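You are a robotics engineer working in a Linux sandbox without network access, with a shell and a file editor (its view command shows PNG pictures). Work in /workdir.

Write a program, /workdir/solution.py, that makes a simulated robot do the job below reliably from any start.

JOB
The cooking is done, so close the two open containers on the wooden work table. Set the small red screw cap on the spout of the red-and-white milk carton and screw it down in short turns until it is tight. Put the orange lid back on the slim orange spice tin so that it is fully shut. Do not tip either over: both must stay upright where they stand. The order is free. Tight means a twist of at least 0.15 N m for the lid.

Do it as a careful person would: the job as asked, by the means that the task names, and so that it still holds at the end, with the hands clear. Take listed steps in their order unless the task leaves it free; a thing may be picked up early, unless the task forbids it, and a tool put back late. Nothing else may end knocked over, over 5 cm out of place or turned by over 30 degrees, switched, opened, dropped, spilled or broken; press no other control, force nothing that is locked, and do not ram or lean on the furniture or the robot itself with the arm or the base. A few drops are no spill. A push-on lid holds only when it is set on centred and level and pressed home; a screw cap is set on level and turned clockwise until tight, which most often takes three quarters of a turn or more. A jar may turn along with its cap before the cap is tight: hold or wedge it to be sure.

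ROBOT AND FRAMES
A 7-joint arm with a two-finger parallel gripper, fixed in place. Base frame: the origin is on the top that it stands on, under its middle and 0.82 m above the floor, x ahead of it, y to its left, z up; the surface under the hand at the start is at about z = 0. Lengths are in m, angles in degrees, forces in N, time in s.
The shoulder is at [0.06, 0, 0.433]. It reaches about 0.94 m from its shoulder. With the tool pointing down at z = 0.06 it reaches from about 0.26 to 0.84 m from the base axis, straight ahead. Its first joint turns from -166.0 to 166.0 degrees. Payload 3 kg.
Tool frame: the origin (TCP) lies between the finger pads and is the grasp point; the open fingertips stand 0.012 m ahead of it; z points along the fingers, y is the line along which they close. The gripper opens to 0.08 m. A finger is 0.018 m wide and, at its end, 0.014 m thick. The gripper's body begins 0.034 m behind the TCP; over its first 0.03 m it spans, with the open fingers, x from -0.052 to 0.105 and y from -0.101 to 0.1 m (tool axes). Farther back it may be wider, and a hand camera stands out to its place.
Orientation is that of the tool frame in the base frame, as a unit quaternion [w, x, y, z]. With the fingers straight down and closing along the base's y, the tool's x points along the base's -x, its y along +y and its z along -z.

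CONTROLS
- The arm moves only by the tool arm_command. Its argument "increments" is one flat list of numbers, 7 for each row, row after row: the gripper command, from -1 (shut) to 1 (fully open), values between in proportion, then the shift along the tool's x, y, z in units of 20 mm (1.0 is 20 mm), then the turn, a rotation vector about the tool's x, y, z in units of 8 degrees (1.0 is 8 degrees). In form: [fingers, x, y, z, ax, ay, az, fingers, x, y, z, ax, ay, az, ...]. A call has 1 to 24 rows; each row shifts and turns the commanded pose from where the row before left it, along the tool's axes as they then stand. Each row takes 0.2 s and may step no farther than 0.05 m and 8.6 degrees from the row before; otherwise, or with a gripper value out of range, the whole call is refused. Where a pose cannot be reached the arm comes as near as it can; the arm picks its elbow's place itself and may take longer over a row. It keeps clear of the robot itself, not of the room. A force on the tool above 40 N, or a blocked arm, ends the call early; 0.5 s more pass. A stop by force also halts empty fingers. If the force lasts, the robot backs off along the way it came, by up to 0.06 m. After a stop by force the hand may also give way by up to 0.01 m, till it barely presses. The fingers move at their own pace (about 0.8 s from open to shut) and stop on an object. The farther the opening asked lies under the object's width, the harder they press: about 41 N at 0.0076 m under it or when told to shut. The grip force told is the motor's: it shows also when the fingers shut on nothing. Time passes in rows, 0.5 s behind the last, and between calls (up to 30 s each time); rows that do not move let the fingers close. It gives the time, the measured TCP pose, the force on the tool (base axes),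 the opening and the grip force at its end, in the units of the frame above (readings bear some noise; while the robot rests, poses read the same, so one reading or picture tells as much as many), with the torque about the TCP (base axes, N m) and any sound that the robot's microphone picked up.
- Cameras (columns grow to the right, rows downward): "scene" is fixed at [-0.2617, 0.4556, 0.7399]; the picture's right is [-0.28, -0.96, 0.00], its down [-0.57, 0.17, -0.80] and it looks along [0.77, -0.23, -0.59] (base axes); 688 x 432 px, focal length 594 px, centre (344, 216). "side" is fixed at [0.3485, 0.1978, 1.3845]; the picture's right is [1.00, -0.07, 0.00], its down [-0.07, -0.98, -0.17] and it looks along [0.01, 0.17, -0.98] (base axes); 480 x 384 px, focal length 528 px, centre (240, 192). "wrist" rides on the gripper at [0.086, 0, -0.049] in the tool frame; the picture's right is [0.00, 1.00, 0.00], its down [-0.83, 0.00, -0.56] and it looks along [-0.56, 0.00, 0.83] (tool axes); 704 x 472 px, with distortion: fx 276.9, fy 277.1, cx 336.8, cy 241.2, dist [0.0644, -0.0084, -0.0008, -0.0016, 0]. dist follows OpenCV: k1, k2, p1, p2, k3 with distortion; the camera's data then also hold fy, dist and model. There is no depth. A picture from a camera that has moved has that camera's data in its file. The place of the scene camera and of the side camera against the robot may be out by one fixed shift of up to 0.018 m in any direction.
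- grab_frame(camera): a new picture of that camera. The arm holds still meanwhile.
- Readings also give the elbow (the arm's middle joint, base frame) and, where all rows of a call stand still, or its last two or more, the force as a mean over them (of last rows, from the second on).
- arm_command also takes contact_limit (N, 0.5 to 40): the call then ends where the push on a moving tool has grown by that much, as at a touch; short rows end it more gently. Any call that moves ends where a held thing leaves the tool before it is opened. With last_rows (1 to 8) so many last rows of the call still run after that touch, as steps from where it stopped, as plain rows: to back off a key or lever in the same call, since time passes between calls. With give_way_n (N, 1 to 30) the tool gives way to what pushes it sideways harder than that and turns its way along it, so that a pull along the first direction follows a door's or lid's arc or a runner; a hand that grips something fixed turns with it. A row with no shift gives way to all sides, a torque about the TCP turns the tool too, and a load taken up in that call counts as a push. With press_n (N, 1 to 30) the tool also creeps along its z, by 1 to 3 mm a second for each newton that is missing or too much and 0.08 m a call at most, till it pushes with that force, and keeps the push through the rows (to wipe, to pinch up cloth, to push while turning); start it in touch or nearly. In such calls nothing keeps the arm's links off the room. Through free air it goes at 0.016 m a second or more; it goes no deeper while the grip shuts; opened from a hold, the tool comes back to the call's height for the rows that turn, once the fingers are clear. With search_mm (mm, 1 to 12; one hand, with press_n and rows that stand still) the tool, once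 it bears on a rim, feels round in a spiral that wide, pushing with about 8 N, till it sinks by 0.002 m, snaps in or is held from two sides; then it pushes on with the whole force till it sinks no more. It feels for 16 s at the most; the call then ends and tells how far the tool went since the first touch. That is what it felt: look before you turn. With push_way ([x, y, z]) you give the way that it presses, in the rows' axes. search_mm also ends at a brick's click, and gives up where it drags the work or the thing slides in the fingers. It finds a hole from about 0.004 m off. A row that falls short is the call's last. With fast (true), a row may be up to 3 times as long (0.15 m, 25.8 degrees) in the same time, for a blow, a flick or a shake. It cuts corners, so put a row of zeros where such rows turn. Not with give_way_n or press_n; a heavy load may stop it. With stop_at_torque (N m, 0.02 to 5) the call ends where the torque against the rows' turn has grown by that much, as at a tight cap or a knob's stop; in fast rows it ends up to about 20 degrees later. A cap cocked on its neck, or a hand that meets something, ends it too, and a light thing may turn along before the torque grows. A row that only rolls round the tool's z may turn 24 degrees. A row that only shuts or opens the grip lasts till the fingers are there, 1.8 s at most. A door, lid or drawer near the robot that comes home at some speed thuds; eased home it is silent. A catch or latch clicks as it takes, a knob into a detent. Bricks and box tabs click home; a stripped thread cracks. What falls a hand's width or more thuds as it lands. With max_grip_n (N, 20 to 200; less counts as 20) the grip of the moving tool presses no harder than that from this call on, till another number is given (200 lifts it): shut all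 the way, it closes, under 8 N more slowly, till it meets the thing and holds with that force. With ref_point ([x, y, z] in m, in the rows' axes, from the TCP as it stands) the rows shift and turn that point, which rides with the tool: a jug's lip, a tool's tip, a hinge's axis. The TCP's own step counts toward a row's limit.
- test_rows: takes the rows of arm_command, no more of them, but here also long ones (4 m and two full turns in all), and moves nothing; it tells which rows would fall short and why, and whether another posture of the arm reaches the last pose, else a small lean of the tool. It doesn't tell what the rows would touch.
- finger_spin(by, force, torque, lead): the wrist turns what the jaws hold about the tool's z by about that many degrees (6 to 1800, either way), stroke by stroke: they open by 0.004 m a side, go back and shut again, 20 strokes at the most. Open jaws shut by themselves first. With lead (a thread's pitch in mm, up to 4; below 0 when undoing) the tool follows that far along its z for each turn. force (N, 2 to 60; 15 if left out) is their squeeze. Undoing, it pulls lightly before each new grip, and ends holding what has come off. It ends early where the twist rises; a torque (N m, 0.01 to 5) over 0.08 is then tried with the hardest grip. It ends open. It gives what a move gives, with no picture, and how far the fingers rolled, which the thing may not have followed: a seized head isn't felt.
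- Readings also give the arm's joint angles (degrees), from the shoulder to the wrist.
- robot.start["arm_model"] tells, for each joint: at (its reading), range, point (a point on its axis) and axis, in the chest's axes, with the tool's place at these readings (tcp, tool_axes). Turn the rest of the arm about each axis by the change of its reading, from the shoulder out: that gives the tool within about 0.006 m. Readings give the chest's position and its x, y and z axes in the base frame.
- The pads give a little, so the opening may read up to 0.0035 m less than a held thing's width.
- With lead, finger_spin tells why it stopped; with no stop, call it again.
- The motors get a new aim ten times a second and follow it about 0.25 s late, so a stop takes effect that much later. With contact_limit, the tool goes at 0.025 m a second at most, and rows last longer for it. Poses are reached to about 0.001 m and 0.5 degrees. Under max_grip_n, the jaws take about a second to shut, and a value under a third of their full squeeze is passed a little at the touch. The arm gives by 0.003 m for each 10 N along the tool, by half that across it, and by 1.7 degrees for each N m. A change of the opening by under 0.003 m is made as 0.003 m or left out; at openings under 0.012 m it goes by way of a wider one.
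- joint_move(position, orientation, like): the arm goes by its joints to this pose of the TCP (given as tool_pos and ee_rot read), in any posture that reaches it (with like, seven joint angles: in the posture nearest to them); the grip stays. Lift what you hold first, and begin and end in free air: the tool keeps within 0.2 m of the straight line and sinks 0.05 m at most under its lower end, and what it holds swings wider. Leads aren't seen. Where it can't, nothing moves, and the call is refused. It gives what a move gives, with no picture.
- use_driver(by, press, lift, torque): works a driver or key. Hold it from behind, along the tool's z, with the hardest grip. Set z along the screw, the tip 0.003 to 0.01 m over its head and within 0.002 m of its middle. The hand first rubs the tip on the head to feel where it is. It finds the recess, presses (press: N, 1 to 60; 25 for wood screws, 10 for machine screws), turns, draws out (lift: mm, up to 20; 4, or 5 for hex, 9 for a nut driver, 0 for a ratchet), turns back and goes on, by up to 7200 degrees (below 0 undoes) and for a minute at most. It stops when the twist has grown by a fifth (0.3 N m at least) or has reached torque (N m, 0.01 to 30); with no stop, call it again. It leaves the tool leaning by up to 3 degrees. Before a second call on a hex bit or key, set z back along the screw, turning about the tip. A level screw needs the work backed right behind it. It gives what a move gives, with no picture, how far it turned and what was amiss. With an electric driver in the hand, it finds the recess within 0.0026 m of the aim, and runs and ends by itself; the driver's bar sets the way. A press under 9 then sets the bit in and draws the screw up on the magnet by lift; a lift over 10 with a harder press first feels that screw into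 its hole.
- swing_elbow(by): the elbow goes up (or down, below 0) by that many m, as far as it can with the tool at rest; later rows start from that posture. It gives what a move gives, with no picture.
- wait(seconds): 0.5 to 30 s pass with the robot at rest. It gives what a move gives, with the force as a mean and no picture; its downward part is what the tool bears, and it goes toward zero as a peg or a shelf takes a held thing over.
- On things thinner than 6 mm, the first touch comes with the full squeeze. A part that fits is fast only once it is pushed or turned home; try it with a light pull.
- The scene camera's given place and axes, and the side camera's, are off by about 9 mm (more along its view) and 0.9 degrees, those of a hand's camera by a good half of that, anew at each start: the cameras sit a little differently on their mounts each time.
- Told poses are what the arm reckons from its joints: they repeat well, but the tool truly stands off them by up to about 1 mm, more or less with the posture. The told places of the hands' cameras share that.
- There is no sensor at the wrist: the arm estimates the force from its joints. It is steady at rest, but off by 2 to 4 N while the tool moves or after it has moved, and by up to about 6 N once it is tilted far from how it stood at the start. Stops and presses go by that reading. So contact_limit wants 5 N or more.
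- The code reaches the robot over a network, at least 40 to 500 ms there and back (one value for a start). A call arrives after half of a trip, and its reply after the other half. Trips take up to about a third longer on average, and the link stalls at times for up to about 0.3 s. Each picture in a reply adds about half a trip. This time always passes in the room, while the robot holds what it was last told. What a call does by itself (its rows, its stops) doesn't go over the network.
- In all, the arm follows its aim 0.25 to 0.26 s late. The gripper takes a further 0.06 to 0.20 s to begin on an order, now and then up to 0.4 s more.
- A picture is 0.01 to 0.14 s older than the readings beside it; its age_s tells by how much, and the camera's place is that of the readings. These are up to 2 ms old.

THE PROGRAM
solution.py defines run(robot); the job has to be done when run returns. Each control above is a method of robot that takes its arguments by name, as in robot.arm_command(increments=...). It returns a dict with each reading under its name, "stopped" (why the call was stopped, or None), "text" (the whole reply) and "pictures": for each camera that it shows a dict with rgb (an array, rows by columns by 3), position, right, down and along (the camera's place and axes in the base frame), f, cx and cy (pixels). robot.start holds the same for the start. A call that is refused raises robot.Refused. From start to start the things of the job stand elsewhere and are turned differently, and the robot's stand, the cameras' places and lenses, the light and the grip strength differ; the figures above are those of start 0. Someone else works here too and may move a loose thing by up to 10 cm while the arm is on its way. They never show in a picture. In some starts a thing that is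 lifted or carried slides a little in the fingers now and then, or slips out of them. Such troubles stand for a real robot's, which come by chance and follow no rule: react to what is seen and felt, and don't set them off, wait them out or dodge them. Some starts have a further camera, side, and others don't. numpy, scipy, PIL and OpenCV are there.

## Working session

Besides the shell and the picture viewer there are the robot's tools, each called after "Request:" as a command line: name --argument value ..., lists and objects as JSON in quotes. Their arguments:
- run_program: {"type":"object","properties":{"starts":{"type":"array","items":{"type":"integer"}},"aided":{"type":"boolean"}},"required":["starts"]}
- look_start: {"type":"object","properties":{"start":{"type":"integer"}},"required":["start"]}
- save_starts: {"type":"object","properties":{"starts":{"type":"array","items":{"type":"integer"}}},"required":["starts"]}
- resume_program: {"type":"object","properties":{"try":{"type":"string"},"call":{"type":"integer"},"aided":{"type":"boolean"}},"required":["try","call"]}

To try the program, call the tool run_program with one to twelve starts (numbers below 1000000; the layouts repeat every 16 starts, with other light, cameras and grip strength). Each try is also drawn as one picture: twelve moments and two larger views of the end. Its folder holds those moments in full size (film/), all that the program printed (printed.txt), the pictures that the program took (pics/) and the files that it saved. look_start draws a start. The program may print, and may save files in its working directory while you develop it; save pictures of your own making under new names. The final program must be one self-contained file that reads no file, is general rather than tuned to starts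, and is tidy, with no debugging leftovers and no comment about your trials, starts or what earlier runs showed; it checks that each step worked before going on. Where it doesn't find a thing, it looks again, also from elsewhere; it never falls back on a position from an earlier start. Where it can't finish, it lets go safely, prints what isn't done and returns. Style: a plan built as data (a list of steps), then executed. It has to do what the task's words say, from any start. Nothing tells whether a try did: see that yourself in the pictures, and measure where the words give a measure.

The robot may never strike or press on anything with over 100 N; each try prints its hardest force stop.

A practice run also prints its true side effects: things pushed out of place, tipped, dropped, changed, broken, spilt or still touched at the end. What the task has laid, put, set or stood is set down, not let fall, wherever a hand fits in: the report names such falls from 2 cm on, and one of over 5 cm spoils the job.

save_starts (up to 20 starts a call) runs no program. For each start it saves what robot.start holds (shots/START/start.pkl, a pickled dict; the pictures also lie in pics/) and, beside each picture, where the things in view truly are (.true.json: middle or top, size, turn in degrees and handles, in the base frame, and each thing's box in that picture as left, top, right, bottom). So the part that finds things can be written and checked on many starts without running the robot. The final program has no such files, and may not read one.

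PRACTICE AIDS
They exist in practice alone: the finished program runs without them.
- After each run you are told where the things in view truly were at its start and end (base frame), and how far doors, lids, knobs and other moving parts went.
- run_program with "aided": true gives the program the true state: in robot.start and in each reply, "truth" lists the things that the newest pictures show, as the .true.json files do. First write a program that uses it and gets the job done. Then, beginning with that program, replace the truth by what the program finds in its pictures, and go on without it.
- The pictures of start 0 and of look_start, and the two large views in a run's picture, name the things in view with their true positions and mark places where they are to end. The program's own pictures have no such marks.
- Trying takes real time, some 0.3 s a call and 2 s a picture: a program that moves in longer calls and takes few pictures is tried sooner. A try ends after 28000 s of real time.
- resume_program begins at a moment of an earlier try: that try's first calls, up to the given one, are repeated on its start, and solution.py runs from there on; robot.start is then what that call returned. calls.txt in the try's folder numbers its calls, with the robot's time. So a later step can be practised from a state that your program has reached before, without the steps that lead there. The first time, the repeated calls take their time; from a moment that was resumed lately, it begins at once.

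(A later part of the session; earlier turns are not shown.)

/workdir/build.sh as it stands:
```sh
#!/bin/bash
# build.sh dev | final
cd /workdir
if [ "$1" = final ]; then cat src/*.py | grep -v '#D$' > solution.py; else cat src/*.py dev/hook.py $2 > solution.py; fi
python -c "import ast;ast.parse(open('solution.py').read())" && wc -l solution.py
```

```bash
cd /workdir && cat src/40_room.py src/50_arm.py
```

```text
# ---------------------------------------------------------------- the arm's build, and room for it

AMPLE_ROOM, LEAST_ROOM = 0.02, 0.003


def tool_axes(yaw, lean):
    """Fingers down, turned by yaw; a lean above 0 dips the camera's side of the hand."""
    return turn("z", yaw) @ np.diag([-1.0, 1.0, -1.0]) @ turn("y", -lean)


def yaw_and_lean(axes, near_yaw):
    yaw = np.degrees(np.arctan2(-axes[0, 1], axes[1, 1]))
    return near_yaw + wrap(yaw - near_yaw, 360), np.degrees(np.arcsin(-axes[2, 0]))


def block(xs, ys, zs):
    """Points on the faces of a box."""
    ticks = [np.linspace(low, high, 2 + int((high - low) / 0.008)) for low, high in (xs, ys, zs)]
    points = np.stack(np.meshgrid(*ticks), -1).reshape(-1, 3)
    return points[np.any((points == points.min(0)) | (points == points.max(0)), axis=1)]


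HAND = np.vstack([block((-0.022, 0.022), (-0.101, 0.101), (-0.060, -0.034)),     # body, lower part
                  block((-0.032, 0.032), (-0.104, 0.104), (-0.125, -0.060)),     # body, upper part
                  block((-0.052, -0.030), (-0.017, 0.017), (-0.081, -0.044)),    # box on its back
                  block((0.030, 0.080), (-0.007, 0.007), (-0.097, -0.065)),      # camera's stalk
                  block((0.075, 0.108), (-0.016, 0.016), (-0.081, -0.048)),      # camera
                  block((-0.045, 0.045), (-0.045, 0.090), (-0.160, -0.108))])    # last link


def hand_points(pose, opening):
    half = opening / 2
    fingers = [block((-0.010, 0.010), sides, (-0.034, 0.012)) for sides in ((half, half + 0.022), (-half - 0.022, -half))]
    return pose[:3] + np.vstack([HAND, *fingers]) @ tool_axes(*pose[3:]).T


class Build:
    """The arm's kinematics, and balls that cover its wrist and forearm."""

    def __init__(self, reading):
        model = reading["arm_model"]
        chest, chest_axes = np.array(reading["chest position"]), np.array(reading["chest axes"])
        self.rest, self.range = np.array(model["at"]), np.array(model["range"]) + [2.0, -2.0]
        self.pivots = chest + np.array(model["point"]) @ chest_axes
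        self.axes = unit(np.array(model["axis"]) @ chest_axes)
        self.tcp = chest + np.array(model["tcp"]) @ chest_axes
        self.tool = (np.array(model["tool_axes"]) @ chest_axes).T
        wrist, (forearm, side, roll) = self.pivots[5], self.axes[4:]
        neck = self.tcp + roll * np.dot(wrist - self.tcp, roll)
        self.balls = [(4, wrist + a * forearm + b * side, radius) for a, b, radius in (
            (0.0, 0.0, 0.056), (0.0, 0.04, 0.056), (0.0, 0.08, 0.054), (-0.06, 0.085, 0.045),
            (-0.12, 0.07, 0.045), (-0.18, 0.04, 0.055), (-0.24, 0.0, 0.065))]
        self.balls += [(5, neck + a * roll, 0.052) for a in (-0.04, 0.0, 0.04)] + [(5, (wrist + neck) / 2, 0.056)]

    def links(self, joints):
        """How each link is turned and shifted from where it was at the model's readings."""
        turns = Rotation.from_rotvec(self.axes * (joints - self.rest)[:, None], degrees=True).as_matrix()
        axes, shift, frames = np.eye(3), np.zeros(3), []
        for own, pivot in zip(turns, self.pivots):
            axes, shift = axes @ own, shift + axes @ (pivot - own @ pivot)
            frames.append((axes, shift))
        return frames

    def solve(self, joints, pose, locked=()):
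        """The joints for a pose that lie nearest to these, or None if there are none."""
        goal = tool_axes(*pose[3:])
        for _ in range(30):
            frames = self.links(joints)
            tcp = frames[-1][0] @ self.tcp + frames[-1][1]
            error = np.r_[pose[:3] - tcp, Rotation.from_matrix(goal @ (frames[-1][0] @ self.tool).T).as_rotvec()]
            if np.linalg.norm(error) < 0.002:
                return joints if np.all((joints > self.range[:, 0]) & (joints < self.range[:, 1])) else None
            spins = np.array([axes @ axis for (axes, _), axis in zip(frames, self.axes)])
            arms = tcp - np.array([axes @ pivot + shift for (axes, shift), pivot in zip(frames, self.pivots)])
            slopes = np.c_[np.cross(spins, arms), spins].T
            slopes[:, list(locked)] = 0
            step = np.degrees(slopes.T @ np.linalg.solve(slopes @ slopes.T + 1e-4 * np.eye(6), error))
            joints = joints + step * min(1.0, 15 / np.abs(step).max())
        return None

    def follow(self, poses):
        """The joints at each of these poses, with the elbow up at the first; None if one is out of reach."""
        bearing = azimuth(poses[0])
        joints = self.solve(np.array([bearing, 10, 0, 125, 0, 45, bearing - poses[0][3]]), poses[0], locked=(2,))
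        stops = [joints]
        for start, goal in zip(poses, poses[1:]):
            for pose in line(start, goal, 0.03, 12.0):
                if joints is not None:
                    joints = self.solve(joints, pose)
            stops.append(joints)
        return None if joints is None else stops

    def ball_places(self, joints):
        frames = self.links(joints)
        return (np.array([frames[link][0] @ centre + frames[link][1] for link, centre, _ in self.balls]),
                np.array([radius for _, _, radius in self.balls]))


def line(start, goal, step=0.04, angle=8.0):
    """Poses from start (left out) to goal, no farther apart than step and angle, in an arc round the base."""
    first, last = (np.r_[np.hypot(*pose[:2]), np.radians(azimuth(pose)), pose[2:]] for pose in (start, goal))
    way = (last - first) * [1, max(first[0], last[0]), 1, 1, 1]
    count = int(np.ceil(max(1, np.linalg.norm(way[:3]) / step, np.linalg.norm(way[3:]) / angle)))
    polar = np.linspace(first, last, count + 1)[1:]
    return np.c_[polar[:, 0] * np.cos(polar[:, 1]), polar[:, 0] * np.sin(polar[:, 1]), polar[:, 2:]]


@dataclass
class Table:
    """What is known to stand on the table."""
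    feet: dict = field(default_factory=dict)
    seen_from: dict = field(default_factory=dict)   # the distance from which each foot was measured
    heading: float = 0.0                            # the carton's turn
    clutter: dict = field(default_factory=dict)     # the points last seen around each thing
    columns: cKDTree = None

    def update(self, kind, foot, camera):
        """Take a new measure of a thing, unless it only confirms one from nearer by; gives whether it was taken."""
        distance = np.linalg.norm(camera - foot - SHAPES[kind].height * UP)
        known = kind in self.feet and apart(foot, self.feet[kind]) < 0.015
        if known and distance > max(self.seen_from[kind], 0.36) + 0.03:
            return False
        self.feet[kind], self.seen_from[kind] = foot * [1, 1, 0], distance
        return True

    def gap_to(self, kind, points):
        shape, offset = SHAPES[kind], points - self.feet[kind] * [1, 1, 0]
        if kind == "carton":
            level = np.linalg.norm(np.maximum(np.abs(offset @ turn("z", self.heading))[:, :2] - shape.radius - 0.002, 0), axis=1)
        else:
            level = np.maximum(np.linalg.norm(offset[:, :2], axis=1) - shape.radius, 0)
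        return np.hypot(level, np.maximum(offset[:, 2] - shape.height, 0))

    def map_clutter(self, around, points):
        """Keep these points, but for those on the job's own things, as columns that reach down to the table."""
        self.clutter[around] = np.unique(np.round(points / 0.004), axis=0) * 0.004
        for kind in self.feet:
            self.clutter = {key: kept[self.gap_to(kind, kept) > 0.015] for key, kept in self.clutter.items()}
        tops = np.vstack(list(self.clutter.values()))
        stacked = np.vstack([(tops - depth * UP)[tops[:, 2] > depth] for depth in np.arange(0, 0.22, 0.008)])
        self.columns = cKDTree(np.unique(np.round(stacked / 0.004), axis=0) * 0.004) if len(stacked) else None

    def room(self, points, radii=0.0, besides=()):
        """The least gap between balls around these points and the things on the table, up to what is ample."""
        gaps = [self.gap_to(kind, points) for kind in self.feet if kind not in besides]
        if np.any(radii):
            gaps.append(points[:, 2])
        if self.columns is not None:
            gaps.append(self.columns.query(points, distance_upper_bound=np.max(radii) + 2 * AMPLE_ROOM)[0] - 0.002)
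        return min([np.min(gap - radii) for gap in gaps] + [AMPLE_ROOM])

    def gap_along(self, foot, camera):
        """How near the line of sight to a flat part passes by the carton or the tin."""
        sight = np.linspace(foot + 0.007 * UP, camera, 60)
        return min([self.gap_to(kind, sight).min() for kind in ("carton", "tin") if kind in self.feet], default=1.0)


# ---------------------------------------------------------------- moving

TRAVEL = 0.27       # the tool crosses the table at this height or above
TOUCH = 6.0         # a push of this size counts as a touch
GIVE = 0.00025      # the tool is sent this much lower for each newton of push that is missing


def raised(pose, by):
    return pose + np.array([0.0, 0.0, by, 0.0, 0.0])


def at_height(pose, z):
    return raised(pose, z - pose[2])


def toward_middle(pose):
    """The level shift that brings a pose into the middle of the reach, where the hand can turn and lean any way."""
    radius = np.hypot(*pose[:2])
    return np.r_[pose[:2] * (np.clip(radius, 0.46, 0.70) / radius - 1), 0.0, 0.0, 0.0]


def yaws_at(place, sweep=0.0):
    """The yaws over a place from which the wrist's range allows a clockwise turn by `sweep`."""
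    return azimuth(place) + np.arange(sweep - 95.0, 196.0, 10.0 if sweep else 5.0)


class Arm:
    """Sends the tool through poses of the base frame. `pose` is where it was sent, `seen` where a look found it."""

    def __init__(self, robot):
        self.robot, self.build, self.reading = robot, Build(robot.start), robot.start
        self.pose, self.seen, self.axes = np.zeros(5), np.zeros(5), np.eye(3)
        self.opening, self.mount, self.unloaded, self.sounds = 0.08, np.zeros(6), 0.0, []
        self.look()

    def look(self):
        """Take a picture; where the tool stands off by more than the arm's resolution, reckon from there."""
        reply = self.robot.grab_frame(camera="wrist")
        self.sounds.append(str(reply.get("heard", "")))
        view = View(reply["pictures"]["wrist"], self.mount)
        (place, axes), joints = view.tool(), self.reading["joint angles"]
        self.seen = np.r_[place, yaw_and_lean(axes, joints[0] + joints[2] - joints[6])]
        shifted, sunk = apart(self.seen, self.pose) > 0.0009, abs(place[2] - self.pose[2]) > 0.0007
        turned = Rotation.from_matrix(axes @ self.axes.T).magnitude() > np.radians(0.7)
        self.pose = np.where([shifted, shifted, sunk, turned, turned], self.seen, self.pose)
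        self.axes = axes if turned else self.axes
        return view

    def send(self, poses, **options):
        """Go through the poses, one row each; False if the arm stopped on its way."""
        for first in range(0, len(poses), 24):
            rows = []
            for pose in poses[first:first + 24]:
                axes = tool_axes(*pose[3:])
                rows += [self.opening / 0.04 - 1, *((pose - self.pose)[:3] @ self.axes / 0.02),
                         *(Rotation.from_matrix(self.axes.T @ axes).as_rotvec(degrees=True) / 8)]
                self.pose, self.axes = pose, axes
            self.reading = self.robot.arm_command(increments=[round(float(x), 5) for x in rows], **options)
            self.sounds.append(str(self.reading.get("heard", "")))
            if self.reading["stopped"] or np.linalg.norm(self.reading["tool_pos"] - self.pose[:3]) > 0.008:
                say("   stopped:", (self.reading["stopped"] or self.reading["text"].split("elbow")[1])[:150], self.reading["tool_pos"], self.pose, self.reading["wrist_force"]) #D
                self.look()
                return False
        return True

    def go_through(self, poses, **options):
        if not self.send(poses, **options):
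            raise Trouble(f"the arm did not get there: {self.reading['stopped'] or 'out of reach'}")

    def go(self, goal, step=0.04, angle=8.0, rests=0, **options):
        self.go_through([*line(self.pose, goal, step, angle), *[goal] * rests], **options)

    def take_posture(self):
        """With the tool at rest, bring the arm into the posture that the plans take it to have."""
        stops, joints = self.build.follow([self.pose]), np.array(self.reading["joint angles"])
        if stops and np.abs(self.build.ball_places(stops[0])[0] - self.build.ball_places(joints)[0]).max() > 0.008:
            x, y, z, w = Rotation.from_matrix(self.axes).as_quat().tolist()
            say("   posture from", joints, "to", stops[0].round(1), self.pose, self.reading["t"]) #D
            self.reading = self.robot.joint_move(position=self.pose[:3].tolist(), orientation=[w, x, y, z],
                                                 like=stops[0].tolist())
            self.look()
            say("   posture now", self.reading["joint angles"], self.seen, self.reading["t"], self.reading["stopped"]) #D

    def travel(self, goal):
        """Go up, across and down to a pose."""
        if self.pose[2] < TRAVEL - 0.003:
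            self.go(at_height(self.pose, TRAVEL), 0.025)
        way = [self.pose, at_height(goal, max(goal[2], TRAVEL))]
        if not self.build.follow(way):
            way[1:1] = [pose + toward_middle(pose) for pose in way]
        for pose in way[1:]:
            self.go(pose)
        self.take_posture()
        if goal[2] < TRAVEL:
            self.go(goal, 0.025)

    def joints_at(self, goal, *further):
        """The joints after travelling to a pose and at further ones; None where out of reach."""
        stops = self.build.follow([at_height(goal, max(goal[2], TRAVEL)), goal, *further])
        return stops and stops[1:]

    def within_reach(self, *poses):
        """Poses to look from, shifted together as far as it takes to reach them; None if that does not help."""
        for by in (0.0, 0.02, 0.04, 0.06, 0.08):
            shifted = [pose + by * unit(toward_middle(poses[0])) for pose in poses]
            if self.joints_at(*shifted):
                return shifted
        return None

    def settle(self, goal):
        """Come to a pose nearby as exactly as the arm can, and take the force there for no push."""
        for _ in range(3):
            self.go(goal, 0.01, rests=2)
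            self.look()
            if apart(self.seen, goal) < 0.0007:
                break
            self.pose = np.r_[0.4 * goal[:2] + 0.6 * self.seen[:2], self.pose[2:]]
        self.unloaded += self.push()

    def push(self):
        return self.reading.get("mean force", self.reading["wrist_force"])[2] - self.unloaded

    def lower(self, by):
        """Go straight down slowly, or till something is touched."""
        self.send(line(self.pose, raised(self.pose, -by), 0.0007), contact_limit=TOUCH)
        return self.look()

    def bear(self, force, goal):
        """Turn and shift sideways to a pose, going down or up so as to push with a force."""
        missing = force - self.push()
        depth = GIVE * np.clip(missing, -12.0, 7.0) * (abs(missing) > 1.5)
        self.go(at_height(goal, self.pose[2] - depth), angle=5.0, rests=2)
        return self.look()

    def press(self, force, goal):
        """Bring the push up or down to a force."""
        for _ in range(8):
            view = self.bear(force, goal)
            if abs(force - self.push()) < 2.5:
                break
        return view

    def grip(self, opening):
        self.opening = opening
        self.send([self.pose], max_grip_n=200)
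        return self.reading["gripper_width"]
```

```bash
cd /workdir && sed -n 1,340p src/60_job.py
```

```text
# ---------------------------------------------------------------- the job

class Stage(IntEnum):
    """How far a part has come."""
    UNKNOWN = 0
    CAMERA_READY = 1
    LOOSE = 2
    UPRIGHT = 3
    IN_THE_OPEN = 4
    HELD = 5
    SET_ON = 6
    HOME = 7
    CHECKED = 8


@dataclass(frozen=True)
class Closure:
    """How a part goes on its container."""
    container: str
    set_on: float       # height of the part's underside when it is set on
    home: float         # and when it is closed
    tilt: float         # at which it hooks over the rim
    play: float         # how far off centre it may sit
    edge_shows: bool    # whether its lower edge stands out against the container
    hides_rim: float    # the height on the part at which its colour hides the container's bare rim


CLOSURES = {"cap": Closure("carton", 0.1935, 0.191, 10.0, 0.00002, True, 0.004),
            "lid": Closure("tin", 0.097, 0.096, 0.0, 0.0006, False, 0.011)}
LEANS = (0.0, 8.0, -8.0, 14.0, -14.0, 20.0, -20.0, 25.0, -25.0, 30.0, -35.0, -45.0)
TIPS = ((33.0, -57.0), (30.0, -40.0))       # the hand's leans before and after each tip that turns a part over
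STROKES = (100.0, 80.0, 60.0)       # the hand's turn with one grip on the cap, as its reach allows
CAP_PRESS = 23.0                    # under it the table holds the carton with over 0.2 N m
LID_PRESS = 20.0
NUDGES = 0.0018 * np.array([[0, 0, 0], [1, 0, 0], [-1, 0, 0], [0, 1, 0], [0, -1, 0]])
HOOK = ((0.0025, 0.006, 1), (0.0025, 0.0, 1), (-0.0012, -0.0005, 1), (-0.0003, -0.002, 0))
# the part's way over the rim: its shift toward its low side, its height over the rim and its share of the tilt


def fingertip_depth(lean):
    """How far the fingers' lowest edge lies under the grasp point."""
    return 0.012 * np.cos(np.radians(lean)) + 0.009 * np.sin(np.radians(abs(lean)))


def grasp(kind, lean, lift=0.0015):
    """A hold: the part's foot in the tool's axes, and the lean at which the part is level.

    The fingers point at the part's middle and end `lift` above its underside.
    """
    middle = SHAPES[kind].height / 2
    above = lift + fingertip_depth(lean) - middle
    return np.r_[above / np.cos(np.radians(lean)) * UP - middle * tool_axes(0.0, lean)[2], lean]


def centred(hold):
    """A hold as it is once the fingers have shut."""
    return hold * [1, 0, 1, 1]


def pose_for(hold, foot, yaw, tilt=0.0):
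    """The pose at which a part in this hold has its foot at a place, and is level but for the tilt."""
    return np.r_[foot - tool_axes(yaw, hold[3] + tilt) @ hold[:3], yaw, hold[3] + tilt]


def swing(middle, yaw, leans, reach, count=13):
    """Poses from one lean to another, in which the fingers point at a place that lies `reach` ahead of them."""
    return [np.r_[middle - reach * tool_axes(yaw, lean)[:, 2], yaw, lean] for lean in np.linspace(*leans, count)]


def wide_for(kind, off_centre=0.0):
    """The opening with which the fingers pass by a part."""
    return min(2 * (SHAPES[kind].radius + abs(off_centre)) + 0.018, 0.08)


def rise_in_fingers(view, kind, hold):
    """How far above this hold the part between the fingers shows; gives that and the agreement."""
    place, axes = view.tool()
    return measure_height(view, kind, place + axes @ hold[:3], axes @ tool_axes(0.0, hold[3]).T,
                          (0.003, 0.0, -0.003, -0.006), 0.0002)


class Job:
    def __init__(self, robot):
        self.arm, self.table = Arm(robot), Table()
        views = [View(picture) for picture in robot.start["pictures"].values()]
        self.hints = {kind: likely_places(views, kind) for kind in SHAPES}
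        self.stage = dict.fromkeys(CLOSURES, Stage.UNKNOWN)
        self.calibrated = False
        self.overhead = {}          # the latest pictures from above each thing
        self.hold = None            # of the part in the fingers
        self.taken_from = None      # its foot and the yaw when it was picked up

    # ------------------------------------------------------------ finding

    def note(self, view):
        """Update the places of the open containers and loose parts that a picture shows; gives their kinds."""
        kinds = [closure.container for part, closure in CLOSURES.items() if self.stage[part] < Stage.SET_ON]
        kinds += [part for part in CLOSURES if self.stage[part] < Stage.HELD]
        return [kind for kind in kinds if self.recognise(view, kind)]

    def recognise(self, view, kind):
        for score, guess in spot(view, kind):
            if score < 0.4 or (kind in CLOSURES and self.table.gap_along(guess, view.camera()[0]) == 0):
                say("   (weak", kind, round(score, 2), err(kind, guess), ")") if near_truth(kind, guess) else None #D
                continue
            foot, _, agreement = measure(view, kind, guess, 0.0001 if self.calibrated else 0.005)
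            say("   recognise", kind, round(score, 2), foot, round(agreement, 2), err(kind, foot)) #D
            if agreement + score / 2 > 0.9:
                if self.table.update(kind, foot, view.camera()[0]) and kind == "carton":
                    self.table.heading = carton_heading(view, foot)[0]
                return True
        return False

    def lose(self, kind, near):
        self.table.feet.pop(kind, None)
        self.hints[kind].insert(0, near)

    def find(self, kind):
        """Where a thing stands. Looks from high up: toward each hint of it, then from bearings to either side."""
        hints = self.hints[kind][:3] or [self.arm.pose]
        outlooks = [(azimuth(place), np.clip(np.hypot(*place[:2]), 0.38, 0.48)) for place in hints]
        outlooks += [(np.clip(outlooks[0][0] + by, -30, 90), 0.40) for by in (25, 50, -25, -50)]
        for bearing, radius in outlooks:
            pose = np.r_[turn("z", bearing) @ [radius, 0.0, 0.42], bearing, -10.0]
            if kind not in self.table.feet and self.arm.joints_at(pose):
                say("  look for", kind, "from", pose) #D
                self.arm.travel(pose)
                self.note(self.arm.look())
        if kind not in self.table.feet:
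            raise Trouble(f"the {kind} is nowhere to be seen")
        return self.table.feet[kind]

    def look_down_on(self, kind):
        """Three pictures side by side from above a thing, at the handiest yaw from which nothing hides it."""
        foot, steps = self.table.feet[kind], ((0.02, 0.02, 0), (0.02, -0.02, 0), (-0.02, -0.02, 0))

        def cost(yaw):
            camera = foot + 0.30 * UP + tool_axes(yaw, -10.0) @ (CAMERA_PLACE + [0.03, 0, 0])
            hidden = kind in CLOSURES and self.table.gap_along(foot, camera) < 0.015
            return 1000 * hidden + abs(yaw - self.arm.pose[3]) + 2 * max(0, abs(yaw - azimuth(foot) - 20) - 70)

        for yaw in sorted(yaws_at(foot), key=cost):
            poses = self.arm.within_reach(*[np.r_[foot + 0.30 * UP + turn("z", yaw) @ step, yaw, -10.0] for step in steps])
            if poses:
                self.arm.travel(poses[0])
                views = [self.arm.look()]
                for pose in poses[1:]:
                    self.arm.go(pose)
                    views.append(self.arm.look())
                return views
        raise Trouble(f"the {kind} is out of reach")

    def survey(self, kind):
        """Find a thing and map what stands around it."""
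        for _ in range(4):
            foot = self.find(kind)
            views = self.look_down_on(kind)
            if not any(kind in self.note(view) for view in views[::-1]):
                self.lose(kind, foot)
            elif apart(foot, self.table.feet[kind]) < 0.025:
                self.overhead[kind] = views
                self.table.map_clutter(kind, relief(views))
                return self.table.feet[kind]
        raise Trouble(f"the {kind} does not show from above where it seemed to be")

    def survey_container(self, kind):
        self.survey(CLOSURES[kind].container)

    def hover_over(self, pose):
        """Travel to above a pose, and see that nothing has been moved since the way down to it was planned."""
        planned = dict(self.table.feet)
        self.arm.travel(at_height(pose, TRAVEL))
        for kind in self.note(self.arm.look()):
            if kind in planned and apart(planned[kind], self.table.feet[kind]) > 0.015:
                self.table.clutter.pop(kind, None)
                raise Trouble(f"the {kind} has been moved")

    def measure_close(self, view, kind):
        """Measure a thing that should be right under the hand."""
        foot, agreement = measure_around(view, SHAPES[kind].circles, SHAPES[kind].colour, self.table.feet[kind])
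        say("   close", kind, foot, round(agreement, 2), err(kind, foot), "tool", self.arm.seen) #D
        if agreement < 0.25 or apart(foot, self.table.feet[kind]) > (0.006 if kind in CLOSURES else 0.015):
            self.table.clutter.pop(kind, None)
            raise Trouble(f"the {kind} is no longer where it was")
        self.table.update(kind, foot, view.camera()[0])
        return foot

    def calibrate_camera(self, _):
        """Look at the carton's spout from all round and from several heights, to learn how the hand's camera sits."""
        if self.calibrated:
            return
        arm, foot, seen = self.arm, self.find("carton"), []
        arm.opening = 0.08
        for yaw, height in ((5.0, 0.33), (-60.0, 0.235), (30.0, 0.27), (120.0, 0.225), (75.0, 0.30)):
            for pose in arm.within_reach(np.r_[foot[:2], height, azimuth(foot) + yaw, 0.0]) or ():
                arm.go(pose) if seen else arm.travel(pose)
                view = arm.look()
                guesses = [foot] + [guess for _, guess in spot(view, "carton", foot, 0.025, 1)]
                _, edges, agreement = max((measure(view, "carton", guess, 0.005) for guess in guesses),
                                          key=lambda fit: fit[2])
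                say("   spout", _, agreement) #D
                if agreement > 0.5:
                    seen.append(edges)
            if not seen:
                break
        if len(seen) >= 4:
            mount, (foot,) = calibrate(arm.mount, [(foot, seen)])
            misfits = [np.median(np.abs(edges.misfit(foot, mount=mount))) for edges in seen]
            say("   calibrated", mount[:3] * 1000, np.degrees(mount[3:]), np.array(misfits), foot, err("carton", foot)) #D
            if max(misfits) < 1.2:
                arm.mount, self.table.feet["carton"], self.calibrated = mount, foot * [1, 1, 0], True
                return
        self.lose("carton", foot)
        raise Trouble("the looks at the spout do not agree")

    # ------------------------------------------------------------ choosing

    def room_for_hand(self, way, opening, besides):
        return self.table.room(np.vstack([hand_points(pose, opening) for pose in way]), besides=besides)

    def room_for_arm(self, way):
        """The room of wrist and forearm along a way; none where it is out of reach."""
        stops = self.arm.joints_at(*way)
        return min(self.table.room(*self.arm.build.ball_places(joints)) for joints in stops) if stops else 0.0

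    def has_room(self, way, kind):
        return self.room_for_hand(way, wide_for(kind), (kind,)) >= LEAST_ROOM and self.room_for_arm(way) >= LEAST_ROOM

    def best_yaw(self, way_at, yaws, opening, besides):
        """The yaw at which a way (a list of poses) leaves most room for hand and arm; gives (room, yaw)."""
        handiest = np.mean(yaws) - 20
        choices = [(self.room_for_hand(way_at(yaw), opening, besides), 1e-5 * abs(yaw - handiest), yaw) for yaw in yaws]
        best_room, best_cost, best_yaw = 0.0, 0.0, handiest
        for room, cost, yaw in sorted(choices, key=lambda choice: choice[1] - choice[0]):
            if room - cost > best_room - best_cost:
                room = min(room, self.room_for_arm(way_at(yaw)))
            if room - cost > best_room - best_cost:
                best_room, best_cost, best_yaw = room, cost, yaw
        return best_room, best_yaw

    def yaw_on_table(self, kind, hold, foot):
        return self.best_yaw(lambda yaw: [pose_for(hold, foot, yaw)], yaws_at(foot), wide_for(kind, hold[1]), (kind,))

    def yaw_at_container(self, kind, hold, sweep=0.0):
        """The best yaw with the part on its container, from which the hand can turn clockwise by `sweep`."""
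        container = CLOSURES[kind].container
        seat = self.table.feet[container] + CLOSURES[kind].home * UP
        return self.best_yaw(lambda yaw: [pose_for(centred(hold), seat, yaw - by) for by in np.arange(0, sweep + 1, 20)],
                             yaws_at(seat, sweep), wide_for(kind), (kind, container))

    def yaw_for_carrying(self, kind, hold):
        """The best yaw for picking a part up; the room given is that both there and at its container."""
        room, yaw = self.yaw_on_table(kind, hold, self.table.feet[kind])
        return (min(room, self.yaw_at_container(kind, hold)[0]) if room >= LEAST_ROOM else room), yaw

    def yaw_for_turning_over(self, kind, foot):
        middle = foot + SHAPES[kind].radius * UP
        return self.best_yaw(lambda yaw: swing(middle, yaw, TIPS[0], 0.008, 5), yaws_at(foot)[::2], wide_for(kind), (kind,))

    def best_hold(self, kind, yaw_for):
        """The hold that is most upright and has most room by the measure of `yaw_for`; gives (merit, hold, yaw).

        In a tight place the hand may stand off centre: one finger then shoves the part to the middle.
        """
        slack, best = 0.036 - SHAPES[kind].radius, (0.0, None, None)
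        for lean in LEANS:
            for off_centre in (0.0, slack, -slack):
                hold = grasp(kind, lean) + [0, off_centre, 0, 0]
                worth = (1 - 0.012 * abs(lean)) * (0.7 if off_centre else 1.0) / AMPLE_ROOM
                room, yaw = yaw_for(hold) if worth * AMPLE_ROOM > best[0] else (0.0, None)
                say("   lean", lean, round(off_centre, 3), "room", round(room, 4), "yaw", round(yaw)) if room > 0 else None #D
                if room >= LEAST_ROOM and worth * room > best[0]:
                    best = (worth * room, hold, yaw)
        return best

    def best_place(self, kind, hold, yaw, room_at):
        """The nearest bare place that is roomier than a part's own by the measure of `room_at`, or None.

        Gives it with the yaw for setting the part down, and whether there is a clear way to it along the table.
        """
        foot = self.table.feet[kind]
        best_merit, best = room_at(foot), None
        for place in sorted(bare_places([views[0] for views in self.overhead.values()], foot), key=lambda p: apart(p, foot)):
            cost = 0.02 * apart(place, foot)
            if AMPLE_ROOM - cost <= best_merit:
                break
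            if self.table.room(place + ring(12, 0.03, 0.015), besides=(kind,)) < AMPLE_ROOM / 2:
                continue
            merit = room_at(place) - cost
            if merit > best_merit:
                way = line(pose_for(hold, foot, yaw), pose_for(centred(hold), place, yaw), 0.015)
                slides = apart(place, foot) < 0.17 and self.has_room(way, kind)
                room, last_yaw = (AMPLE_ROOM, yaw) if slides else self.yaw_on_table(kind, centred(hold), place)
                merit -= 0.004 * (not slides)
                if merit > best_merit and room >= 2 * LEAST_ROOM:
                    best_merit, best = merit, (place, last_yaw, slides)
        return best

    def choose_regrip(self, kind, sweeps):
        """The most upright hold on a part that is set on, with the yaws at which its turn begins and ends."""
        for lean in LEANS:
            hold = grasp(kind, lean, max(0.0015, 0.016 - fingertip_depth(lean)))
            for sweep in sweeps:
                room, yaw = self.yaw_at_container(kind, hold, sweep)
                if room >= LEAST_ROOM:
                    say("   regrip", lean, sweep, yaw, room) #D
                    return hold, yaw, yaw - sweep
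        raise Trouble(f"there is no room for the hand on the {kind}")

    # ------------------------------------------------------------ handling

    def holds(self, kind):
        return self.arm.opening == 0 and abs(self.arm.reading["gripper_width"] - 2 * SHAPES[kind].radius) < 0.004

    def held_foot(self):
        return self.arm.seen[:3] + tool_axes(*self.arm.seen[3:]) @ self.hold[:3]

    def take(self, kind):
        width = self.arm.grip(0.0)
        say("   grip", width, self.arm.reading["gripper_force"]) #D
        if not self.holds(kind):
            self.lose(kind, self.arm.pose[:3])
            raise Trouble(f"the fingers shut to {width:.3f} m, not on the {kind}", Stage.LOOSE)

    def let_go(self, kind):
        self.arm.grip(wide_for(kind))
        self.hold = None

    def seize(self, kind, hold, yaw):
        """Come down on a part that lies on the table, following it by sight, and grip it."""
        arm, foot = self.arm, self.table.feet[kind]
        say("  grasp", hold, yaw) #D
        arm.opening = wide_for(kind, hold[1])
        self.hover_over(pose_for(hold, foot, yaw))
        for height in (0.12, 0.06, 0.022):
            arm.go(raised(pose_for(hold, foot, yaw), height), 0.02)
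            foot = self.measure_close(arm.look(), kind)
        arm.go(pose_for(hold, foot, yaw), 0.004, contact_limit=TOUCH + 2)
```

```bash
cd /workdir && sed -n 340,660p src/60_job.py; cat dev/hook.py; cat dev/sum.sh; cat dev/lib.py
```

```text
        arm.go(pose_for(hold, foot, yaw), 0.004, contact_limit=TOUCH + 2)
        self.measure_close(arm.look(), kind)
        self.take(kind)
        view = arm.look()
        place, axes = view.tool()
        self.hold = centred(np.r_[(foot - place) @ axes, arm.seen[4]])
        say("   hold", self.hold * [1e3, 1e3, 1e3, 1], true_hold(kind, view), arm.reading["joint angles"]) #D
        self.taken_from = self.held_foot() * [1, 1, 0], yaw

    def put_down(self, kind, foot, yaw, way_is_clear=False):
        """Set the part in the fingers on the table; by way of the travel height, unless the way along it is clear."""
        arm = self.arm
        if way_is_clear:
            arm.go(raised(arm.pose, 0.004))
            arm.go(pose_for(self.hold, foot + 0.004 * UP, yaw), 0.012)
        else:
            arm.travel(pose_for(self.hold, foot + 0.012 * UP, yaw))
        arm.lower(arm.pose[2] - pose_for(self.hold, foot, yaw)[2])
        self.let_go(kind)
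        self.stage[kind], self.table.feet[kind] = Stage.LOOSE, foot

    def move_part(self, kind, room_at):
        """Move a part to where it has more room by the measure of `room_at`; False if there is no such place."""
        _, hold, yaw = self.best_hold(kind, lambda hold: self.yaw_on_table(kind, hold, self.table.feet[kind]))
        choice = None if hold is None else self.best_place(kind, hold, yaw, room_at)
        say("  move to", choice) #D
        if choice:
            self.seize(kind, hold, yaw)
            self.stage[kind] = Stage.HELD
            self.put_down(kind, *choice)
        return bool(choice)

    def turn_over(self, kind, yaw):
        """Tip a part up on its edge, take it anew from the other side while it stands there, and tip it on over."""
        arm, shape = self.arm, SHAPES[kind]
        self.seize(kind, grasp(kind, TIPS[0][0]), yaw)
        middle = self.held_foot() + shape.height / 2 * UP
        on_edge, lifted = (middle * [1, 1, 0] + height * UP for height in (shape.radius, shape.radius + 0.005))
        arm.go_through(swing(lifted, yaw, TIPS[0], np.linalg.norm(middle - arm.seen[:3])))
        arm.lower(0.012)
        say("   on edge", arm.seen, arm.reading["wrist_force"], seat_error(kind), arm.reading["joint angles"]) #D
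        arm.grip(2 * shape.radius + 0.007)
        say("   let go", seat_error(kind)) #D
        arm.go_through(swing(on_edge, yaw, (TIPS[0][1], TIPS[1][0]), 0.009))
        say("   swung", seat_error(kind)) #D
        arm.grip(0.0)
        if self.holds(kind):
            arm.go_through(swing(lifted, yaw, TIPS[1], 0.009))
            arm.lower(shape.radius)
            say("   tipped", arm.seen, arm.reading["wrist_force"], seat_error(kind)) #D
        self.let_go(kind)

    def turn_upright(self, kind):
        """Find a part, and see that it lies open side down."""
        for _ in range(6):
            foot = self.survey(kind)
            say("   hollowness", [round(hollowness(view, kind, foot), 2) for view in self.overhead[kind]]) #D
            if np.median([hollowness(view, kind, foot) for view in self.overhead[kind]]) < 0.08:
                return
            room, yaw = self.yaw_for_turning_over(kind, foot)
            say("   turning room", room, yaw) #D
            if room > 0.7 * AMPLE_ROOM or not self.move_part(kind, lambda place: self.yaw_for_turning_over(kind, place)[0]):
                if room < 2 * LEAST_ROOM:
                    raise Trouble(f"there is no room to turn the {kind} over")
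                self.turn_over(kind, yaw)
        raise Trouble(f"the {kind} does not come to lie right side up")

    def bring_into_open(self, kind):
        """Where its surroundings would force a slanted, shallow grip on a part, move it away from them."""
        merit, ideal, _ = self.best_hold(kind, lambda hold: self.yaw_at_container(kind, hold))
        if ideal is None:
            raise Trouble(f"there is no room for the hand at the {CLOSURES[kind].container}")
        if self.best_hold(kind, lambda hold: self.yaw_for_carrying(kind, hold))[0] < 0.85 * merit:
            self.move_part(kind, lambda place: self.yaw_on_table(kind, ideal, place)[0])

    def pick_up(self, kind):
        _, hold, yaw = self.best_hold(kind, lambda hold: self.yaw_for_carrying(kind, hold))
        if hold is None:
            raise Trouble(f"there is no room for the hand at the {kind}")
        self.seize(kind, hold, yaw)
        self.stage[kind] = Stage.HELD
        del self.table.feet[kind]
        self.arm.go(at_height(self.arm.pose, TRAVEL), 0.02)
        self.follow_hold(self.arm.look(), kind)

    def follow_hold(self, view, kind):
        """See that the part is still in the fingers, and how far it has slid down in them."""
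        if not self.holds(kind):
            raise Trouble(f"the {kind} has slipped out")
        rise, agreement = rise_in_fingers(view, kind, self.hold)
        say("   in hand", round(rise * 1e3, 2), round(agreement, 2), true_hold(kind, view)) #D
        if agreement > 0.45 and abs(rise) > 0.0015:
            self.hold = self.hold + np.r_[rise * tool_axes(0.0, self.hold[3])[2], 0.0]
            say("   SLID to", self.hold * [1e3, 1e3, 1e3, 1]) #D

    def hook_on(self, kind, rim, yaw):
        """Bring the part over a rim with one side low, draw that side up to the neck and level it."""
        ways = [[pose_for(self.hold, rim + tool_axes(yaw, 0.0)[:, 0] * np.sign(tilt) * shift + height * UP, yaw, tilt * share)
                 for shift, height, share in HOOK] for tilt in (CLOSURES[kind].tilt, -CLOSURES[kind].tilt)]
        way = min(ways, key=lambda way: (not self.arm.joints_at(*way), abs(way[0][4])))
        self.arm.settle(way[0])
        for pose in way[1:]:
            self.arm.go(pose, 0.001, 2.0)
        self.arm.look()

    def set_on(self, kind):
        arm, closure = self.arm, CLOSURES[kind]
        container, rim = closure.container, SHAPES[closure.container].height * UP
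        foot = self.table.feet[container] if container in self.table.clutter else self.survey(container)
        room, yaw = self.yaw_at_container(kind, self.hold)
        say("  set on: room", room, "yaw", yaw) #D
        if room < LEAST_ROOM:
            raise Trouble(f"there is no room for the hand at the {container}", Stage.LOOSE)
        self.hover_over(pose_for(self.hold, foot, yaw))
        for nudge in NUDGES:
            arm.go(pose_for(self.hold, foot + rim + 0.040 * UP, yaw), 0.015)
            view = arm.look()
            self.follow_hold(view, kind)
            foot = self.measure_close(view, container)
            self.hook_on(kind, foot + rim + turn("z", yaw) @ nudge, yaw)
            view = arm.lower(self.held_foot()[2] - closure.set_on + 0.001)
            say("   lowered", self.held_foot() - foot, arm.reading["wrist_force"], seat_error(kind), arm.reading["joint angles"]) #D
            sunk = self.holds(kind) and self.held_foot()[2] < closure.set_on + 0.003
            if sunk and (kind == "lid" or self.height_on_container(view, kind) < closure.set_on + 0.0025):
                return
            arm.go(raised(arm.pose, 0.012), 0.004)
        raise Trouble(f"the {kind} does not go onto the {container}", Stage.LOOSE)

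    def height_on_container(self, view, kind):
        """How high a part's underside is, taken to be centred on its container; inf if it does not show there."""
        closure = CLOSURES[kind]
        if kind == "cap":
            self.follow_flange(view)
        foot = self.table.feet[closure.container]
        guesses = (SHAPES[closure.container].height, closure.set_on, closure.home)
        height, agreement = measure_height(view, kind, foot, np.eye(3), guesses, closure.play, closure.edge_shows)
        core = view.project(foot + ring(24, 0.72 * SHAPES[kind].radius, height + closure.hides_rim))
        coloured = sample(colour_maps(view)[SHAPES[kind].colour], core[None]).mean()
        say("      underside", round(height, 4), round(agreement, 2), round(coloured, 2), seat_error(kind)) #D
        return height if agreement > 0.25 and coloured > 0.25 else np.inf

    def shows_below(self, kind, height):
        """Whether a part shows on its container below a height: from where the hand is, or else from higher up."""
        for _ in range(3):
            if self.height_on_container(self.arm.look(), kind) < height:
                return True
            self.arm.go(raised(self.arm.pose, 0.015), 0.006)
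        return False

    def trace_slipped(self, kind):
        """After a slip: the part has either dropped onto its container, or has to be looked for."""
        closure, place = CLOSURES[kind], self.arm.pose[:3]
        self.let_go(kind)
        if apart(place, self.table.feet.get(closure.container, UP)) < 0.02:
            self.arm.go(at_height(self.arm.pose, SHAPES[closure.container].height + 0.03), 0.015)
            if self.shows_below(kind, closure.set_on + 0.0025):
                self.stage[kind] = Stage.SET_ON
                return
        self.stage[kind] = Stage.LOOSE
        self.lose(kind, place)

    # ------------------------------------------------------------ closing

    def follow_flange(self, view):
        foot, agreement = measure_around(view, (FLANGE,), "pale", self.table.feet["carton"])
        say("      flange", foot, round(agreement, 2), err("carton", foot)) #D
        if agreement > 0.3:
            self.table.feet["carton"] = foot

    def follow_carton(self, view):
        """Follow the carton by the cap in the fingers or its flange, and by its top; gives its turn since the last look."""
        table = self.table
        if self.hold is None:
            self.follow_flange(view)
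        else:
            table.feet["carton"] = self.held_foot() * [1, 1, 0]
        heading, agreement = max((carton_heading(view, table.feet["carton"], near) for near in (table.heading, None)),
                                 key=lambda fit: fit[1])
        say("      heading", round(heading, 1), round(agreement, 2), "tool", self.arm.seen, round(self.arm.push(), 1), self.arm.reading["torque"][2], seat_error("cap")) #D
        if agreement < 0.25:
            raise Trouble("the carton's top is not where it was")
        change = wrap(heading - table.heading, 90.0)
        table.heading += change
        return change

    def regrip(self, kind, hold, yaw, way_is_clear=False):
        """Take a part that is set on its container; by way of the travel height, unless the turn there is clear."""
        arm, closure = self.arm, CLOSURES[kind]
        arm.opening = wide_for(kind)
        above = raised(pose_for(hold, self.table.feet[closure.container] + closure.home * UP, yaw), 0.017)
        arm.go(raised(arm.pose, 0.017), 0.006)
        arm.go(above) if way_is_clear else arm.travel(above)
        if not self.shows_below(kind, closure.set_on + 0.0025):
            self.lose(kind, above)
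            raise Trouble(f"the {kind} does not sit on the {closure.container}", Stage.LOOSE)
        arm.settle(pose_for(hold, self.table.feet[closure.container] + closure.home * UP, yaw))
        self.take(kind)
        self.hold = hold

    def screw_down(self, kind):
        """Turn the cap in strokes, pressing the carton onto the table, till the carton slides round with the hand."""
        arm, heading, step = self.arm, self.table.heading, 20.0
        self.let_go(kind)
        hold, first_yaw, last_yaw = self.choose_regrip(kind, STROKES)
        lowest = FLANGE[1] + 0.0015 + fingertip_depth(hold[3])
        for stroke in range(12):
            self.regrip(kind, hold, first_yaw, way_is_clear=stroke > 0)
            foot, yaw, along = self.table.feet["carton"], first_yaw, 0
            self.follow_carton(arm.press(CAP_PRESS, pose_for(hold, foot, yaw)))
            while along < 3 and yaw - step > last_yaw - 1 and arm.seen[2] > lowest:
                yaw -= step
                followed = -self.follow_carton(arm.bear(CAP_PRESS, pose_for(hold, foot, yaw)))
                along = along + (arm.push() > CAP_PRESS - 3) if followed > 0.7 * step else 0
                say("    step", step, "followed", round(followed, 1), "along", along) #D
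                step = 7.0 if followed > 0.15 * step else 20.0
            self.follow_carton(arm.press(1.0, pose_for(hold, foot, yaw)))
            if abs(heading - self.table.heading) > 5:       # unloaded, the carton turns back with the cap
                arm.go(at_height(pose_for(hold, foot, yaw + heading - self.table.heading), arm.pose[2]), angle=5.0)
                self.table.heading = heading
                self.follow_carton(arm.look())
            self.let_go(kind)
            if along == 3:
                return
        raise Trouble("the cap does not get tight")

    def press_home(self, kind):
        """Press the lid down; where it does not snap, ease off and try a little to each side."""
        arm = self.arm
        if self.hold is None:
            self.regrip(kind, *self.choose_regrip(kind, (0.0,))[:2])
        middle = arm.pose
        for nudge in NUDGES:
            pose = middle + np.r_[turn("z", middle[3]) @ nudge, 0.0, 0.0]
            arm.go(at_height(pose, arm.pose[2]), 0.002)
            arm.press(LID_PRESS, pose)
            say("    press", arm.seen, arm.push(), seat_error(kind)) #D
            arm.press(1.0, pose)
            if any("snap" in sound for sound in arm.sounds):
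                self.let_go(kind)
                return
            arm.go(raised(arm.pose, 0.002))
        self.stage[kind] = Stage.HELD
        raise Trouble("the lid does not snap on", Stage.LOOSE)

    def check_closed(self, kind):
        self.arm.go(raised(self.arm.pose, 0.017), 0.006)
        if not self.shows_below(kind, CLOSURES[kind].home + 0.0013):
            raise Trouble(f"the {kind} stands too high", Stage.SET_ON)

    def withdraw(self, kind, back_to=None):
        """Take the hand up and away. A part that is being carried stays in it, unless the work goes back further."""
        arm = self.arm
        arm.look()
        if self.stage[kind] == Stage.HELD and not self.holds(kind):
            self.trace_slipped(kind)
        elif back_to is not None:
            if self.stage[kind] == Stage.HELD:
                self.put_down(kind, *self.taken_from)
            self.stage[kind] = min(self.stage[kind], back_to)
        if self.stage[kind] != Stage.HELD and arm.opening == 0:
            self.let_go(kind)
        if arm.pose[2] < TRAVEL:
            arm.send(line(arm.pose, at_height(arm.pose, TRAVEL + 0.03), 0.02))


# ---------------------------------------------------------------- the plan

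@dataclass(frozen=True)
class Step:
    part: str
    task: str
    action: Callable
    gives: Stage


PLAN = [
    Step("cap", "calibrate the hand's camera", Job.calibrate_camera, Stage.CAMERA_READY),
    Step("cap", "find the carton", Job.survey_container, Stage.LOOSE),
    Step("cap", "see that the cap lies right side up", Job.turn_upright, Stage.UPRIGHT),
    Step("cap", "bring the cap into the open", Job.bring_into_open, Stage.IN_THE_OPEN),
    Step("cap", "pick up the cap", Job.pick_up, Stage.HELD),
    Step("cap", "set the cap on the spout", Job.set_on, Stage.SET_ON),
    Step("cap", "screw the cap tight", Job.screw_down, Stage.HOME),
    Step("cap", "check the cap", Job.check_closed, Stage.CHECKED),
    Step("lid", "calibrate the hand's camera", Job.calibrate_camera, Stage.CAMERA_READY),
    Step("lid", "find the tin", Job.survey_container, Stage.LOOSE),
    Step("lid", "see that the lid lies right side up", Job.turn_upright, Stage.UPRIGHT),
    Step("lid", "bring the lid into the open", Job.bring_into_open, Stage.IN_THE_OPEN),
    Step("lid", "pick up the lid", Job.pick_up, Stage.HELD),
    Step("lid", "set the lid on the tin", Job.set_on, Stage.SET_ON),
    Step("lid", "press the lid home", Job.press_home, Stage.HOME),
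    Step("lid", "check the lid", Job.check_closed, Stage.CHECKED),
]
ATTEMPTS = 6


def run(robot):
    job = Job(robot)
    for part in CLOSURES:
        for attempts_left in reversed(range(ATTEMPTS)):
            back_to = None
            try:
                for step in PLAN:
                    if step.part == part and job.stage[part] < step.gives:
                        say("STEP", step.task, job.arm.reading["t"]) #D
                        step.action(job, part)
                        job.stage[part] = step.gives
            except (Trouble, robot.Refused) as trouble:
                print(f"Could not {step.task}: {trouble}")
                if step.gives <= Stage.HELD:
                    back_to = Stage.LOOSE
                else:
                    back_to = getattr(trouble, "back_to", None) if attempts_left else job.stage[part]
            try:
                job.withdraw(part, back_to)
            except (Trouble, robot.Refused) as trouble:
                print(f"Could not take the hand away: {trouble}")
            if job.stage[part] == Stage.CHECKED:
                break
    undone = [step.task for step in PLAN if job.stage[step.part] < step.gives]
    print("Not done: " + "; ".join(undone) if undone else "Both containers are closed.")


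# ---- development only
import pickle, time, traceback
np.set_printoptions(precision=4, suppress=True, linewidth=200)
TRUTH = {}
NAMES = {'carton': 'milk carton', 'tin': 'cinnamon tin', 'cap': 'lid', 'lid': 'cinnamon tin lid'}
LOG = []
LINES = []
def say(*a):
    LINES.append('[%d] ' % len(LOG) + ' '.join(str(x) for x in a))
def err(kind, foot):
    t = TRUTH.get(NAMES[kind])
    return '' if t is None else 'err %s' % np.round((np.array(foot[:2]) - t['centre'][:2]) * 1000, 1)
def near_truth(kind, foot):
    t = TRUTH.get(NAMES[kind])
    return t is not None and apart(foot, t['centre']) < 0.02
def true_hold(kind, view):
    t = TRUTH.get(NAMES[kind])
    if t is None: return ''
    p, R = view.tool()
    return 'true mid %s tilt %s' % (np.round((np.array(t['centre']) - p) @ R * 1000, 1), t.get('tilt'))
def seat_error(kind):
    t, c = TRUTH.get(NAMES[kind]), TRUTH.get(NAMES[CLOSURES[kind].container])
    if t is None or c is None: return ''
    return 'part %s tilt %s cont %s yaw %s tilt %s rel %s' % (t['centre'], t.get('tilt'), c['centre'][:2], c['yaw'], c.get('tilt'), (t['yaw'] - c['yaw'] + 180) % 360 - 180)
WATCH = {}
def watch(rep):
    for t in rep.get('truth', []) or []:
        key = t['name']
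        if key not in NAMES.values() and ('almond' in key or 'centre' not in t): continue
        if 'centre' not in t: continue
        c = np.array(t['centre']); held = False
        if 'tool_pos' in rep and key in ('lid', 'cinnamon tin lid'):
            q = rep['ee_rot']; R = Rotation.from_quat([q[1], q[2], q[3], q[0]]).as_matrix()
            rel = (c - rep['tool_pos']) @ R
            held = np.linalg.norm(rel) < 0.03 and rep['gripper_force'] > 10
            if held:
                now = np.r_[rel * 1000, wrap(t['yaw'] - yaw_and_lean(R, 0)[0], 360), t['tilt'], yaw_and_lean(R, 0)[1]]
                old = WATCH.get(key + 'h')
                if old is not None and c[2] > 0.02 and (np.abs(now - old)[:3].max() > 2.2 or abs(wrap(now[3] - old[3], 360)) > 5): say('   TRUE SLIDE', key, old.round(1), '->', now.round(1), 'z', c[2])
                WATCH[key + 'h'] = now; WATCH[key] = c; continue
            WATCH.pop(key + 'h', None)
        elif key in ('lid', 'cinnamon tin lid') and key + 'h' in WATCH: continue
        if key in WATCH and np.linalg.norm(WATCH[key] - c) > 0.008 and key in (*NAMES.values(), 'glazed bowl', 'green-banded coffee cup', 'chocolate box', 'noodle box'): say('   TRUE MOVE', key, WATCH[key], '->', c, 'tilt', t.get('tilt'))
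        WATCH[key] = c
class Tap:
    def __init__(s, robot):
        s._r = robot; s.start = robot.start; s.Refused = robot.Refused; s._note(robot.start)
    def _note(s, rep):
        for t in rep.get('truth', []) or []: TRUTH[t['name']] = t
    def __getattr__(s, name):
        def call(**k):
            rep = getattr(s._r, name)(**k); s._note(rep)
            slim = {a: b for a, b in rep.items() if a != 'pictures'}
            slim['pictures'] = {c: {a: b for a, b in p.items() if a != 'rgb'} for c, p in rep.get('pictures', {}).items()}
            LOG.append((name, k, slim))
            if rep.get('heard'): say('   HEARD', rep['heard'])
            watch(rep)
            return rep
        return call
_run, _Job = run, Job
JOBS = []
class Job(_Job):
    def __init__(s, robot):
        _Job.__init__(s, robot); JOBS.append(s)
def run(robot):
    import builtins
    global print
    def print(*a):
        say('PRINT', *a); builtins.print(*a)
    t0 = time.process_time()
    try:
        _run(Tap(robot))
    except Exception:
        say(traceback.format_exc()); builtins.print(traceback.format_exc())
    finally:
        say('cpu', time.process_time() - t0)
        open('dbg.txt', 'w').write('\n'.join(LINES) + '\n')
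        j = JOBS[-1] if JOBS else None
        pickle.dump(dict(log=LOG, mount=j and j.arm.mount, clutter=j and j.table.clutter, feet=j and j.table.feet), open('log.pkl', 'wb'))
#!/bin/bash
# sum.sh RUNPREFIX : short digest of each try
cd /workdir
for d in runs/$1*; do echo "== $d"; grep -E 'PRINT|TRUE|SLID|HEARD|Traceback|Error|calibrated|grasp|lowered|regrip|check|cpu|stopped' $d/dbg.txt | grep -v 'as much as was asked' | cut -c1-${2:-170}; done
import pickle, glob, sys, os
src = ''.join(open(f).read() for f in sorted(glob.glob('/workdir/src/*.py')))
exec(src)
np.set_printoptions(precision=4, suppress=True, linewidth=200)
def say(*a): pass
def err(*a): return ""
def near_truth(*a): return False
def seat_error(*a): return ""
class Run:
    def __init__(s, name):
        s.dir = name if name.startswith('/') else glob.glob('/workdir/runs/%s*' % name)[0]
        d = pickle.load(open(s.dir + '/log.pkl', 'rb')); s.__dict__.update(d)
        files = sorted((f for f in glob.glob(s.dir + '/pics/*.png') if not os.path.basename(f).startswith('000')), key=lambda f: int(os.path.basename(f).split('_')[0]))
        calls = [i + 1 for i, (n, k, r) in enumerate(s.log) if r['pictures']]
        assert len(files) == len(calls), (len(files), len(calls))
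        s.file = dict(zip(calls, files))
    def view(s, call, mount=None):
        p = dict(list(s.log[call - 1][2]['pictures'].values())[0]); p['rgb'] = cv2.imread(s.file[call])[:, :, ::-1].copy()
        return View(p, s.mount if mount is None else mount)
    def truth(s, call, name):
        for t in s.log[call - 1][2].get('truth', []):
            if t['name'] == name: return t
if __name__ == '__main__':
    r = Run(sys.argv[1]); cols, sc, box = sys.argv[2:5]
    os.system('rm -f /workdir/v/a.png')
    ims = []
    for c in map(int, sys.argv[5:]):
        im = cv2.imread(r.file[c])
        if box != 'all':
            x0, y0, x1, y1 = map(int, box.split(',')); im = im[y0:y1, x0:x1]
        im = cv2.resize(im, None, fx=float(sc), fy=float(sc), interpolation=cv2.INTER_CUBIC if float(sc) > 1 else cv2.INTER_AREA)
        if ims: im = cv2.resize(im, ims[0].shape[1::-1])
        cv2.putText(im, str(c), (3, 14), 0, 0.5, (0, 255, 0), 1); ims.append(im)
    cols = int(cols)
    while len(ims) % cols: ims.append(ims[0] * 0)
    cv2.imwrite('/workdir/v/a.png', np.vstack([np.hstack(ims[i:i + cols]) for i in range(0, len(ims), cols)]))
```

```bash
cd /workdir && cp -r src src_v6 && ./build.sh final
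```

```text
1367 solution.py
```

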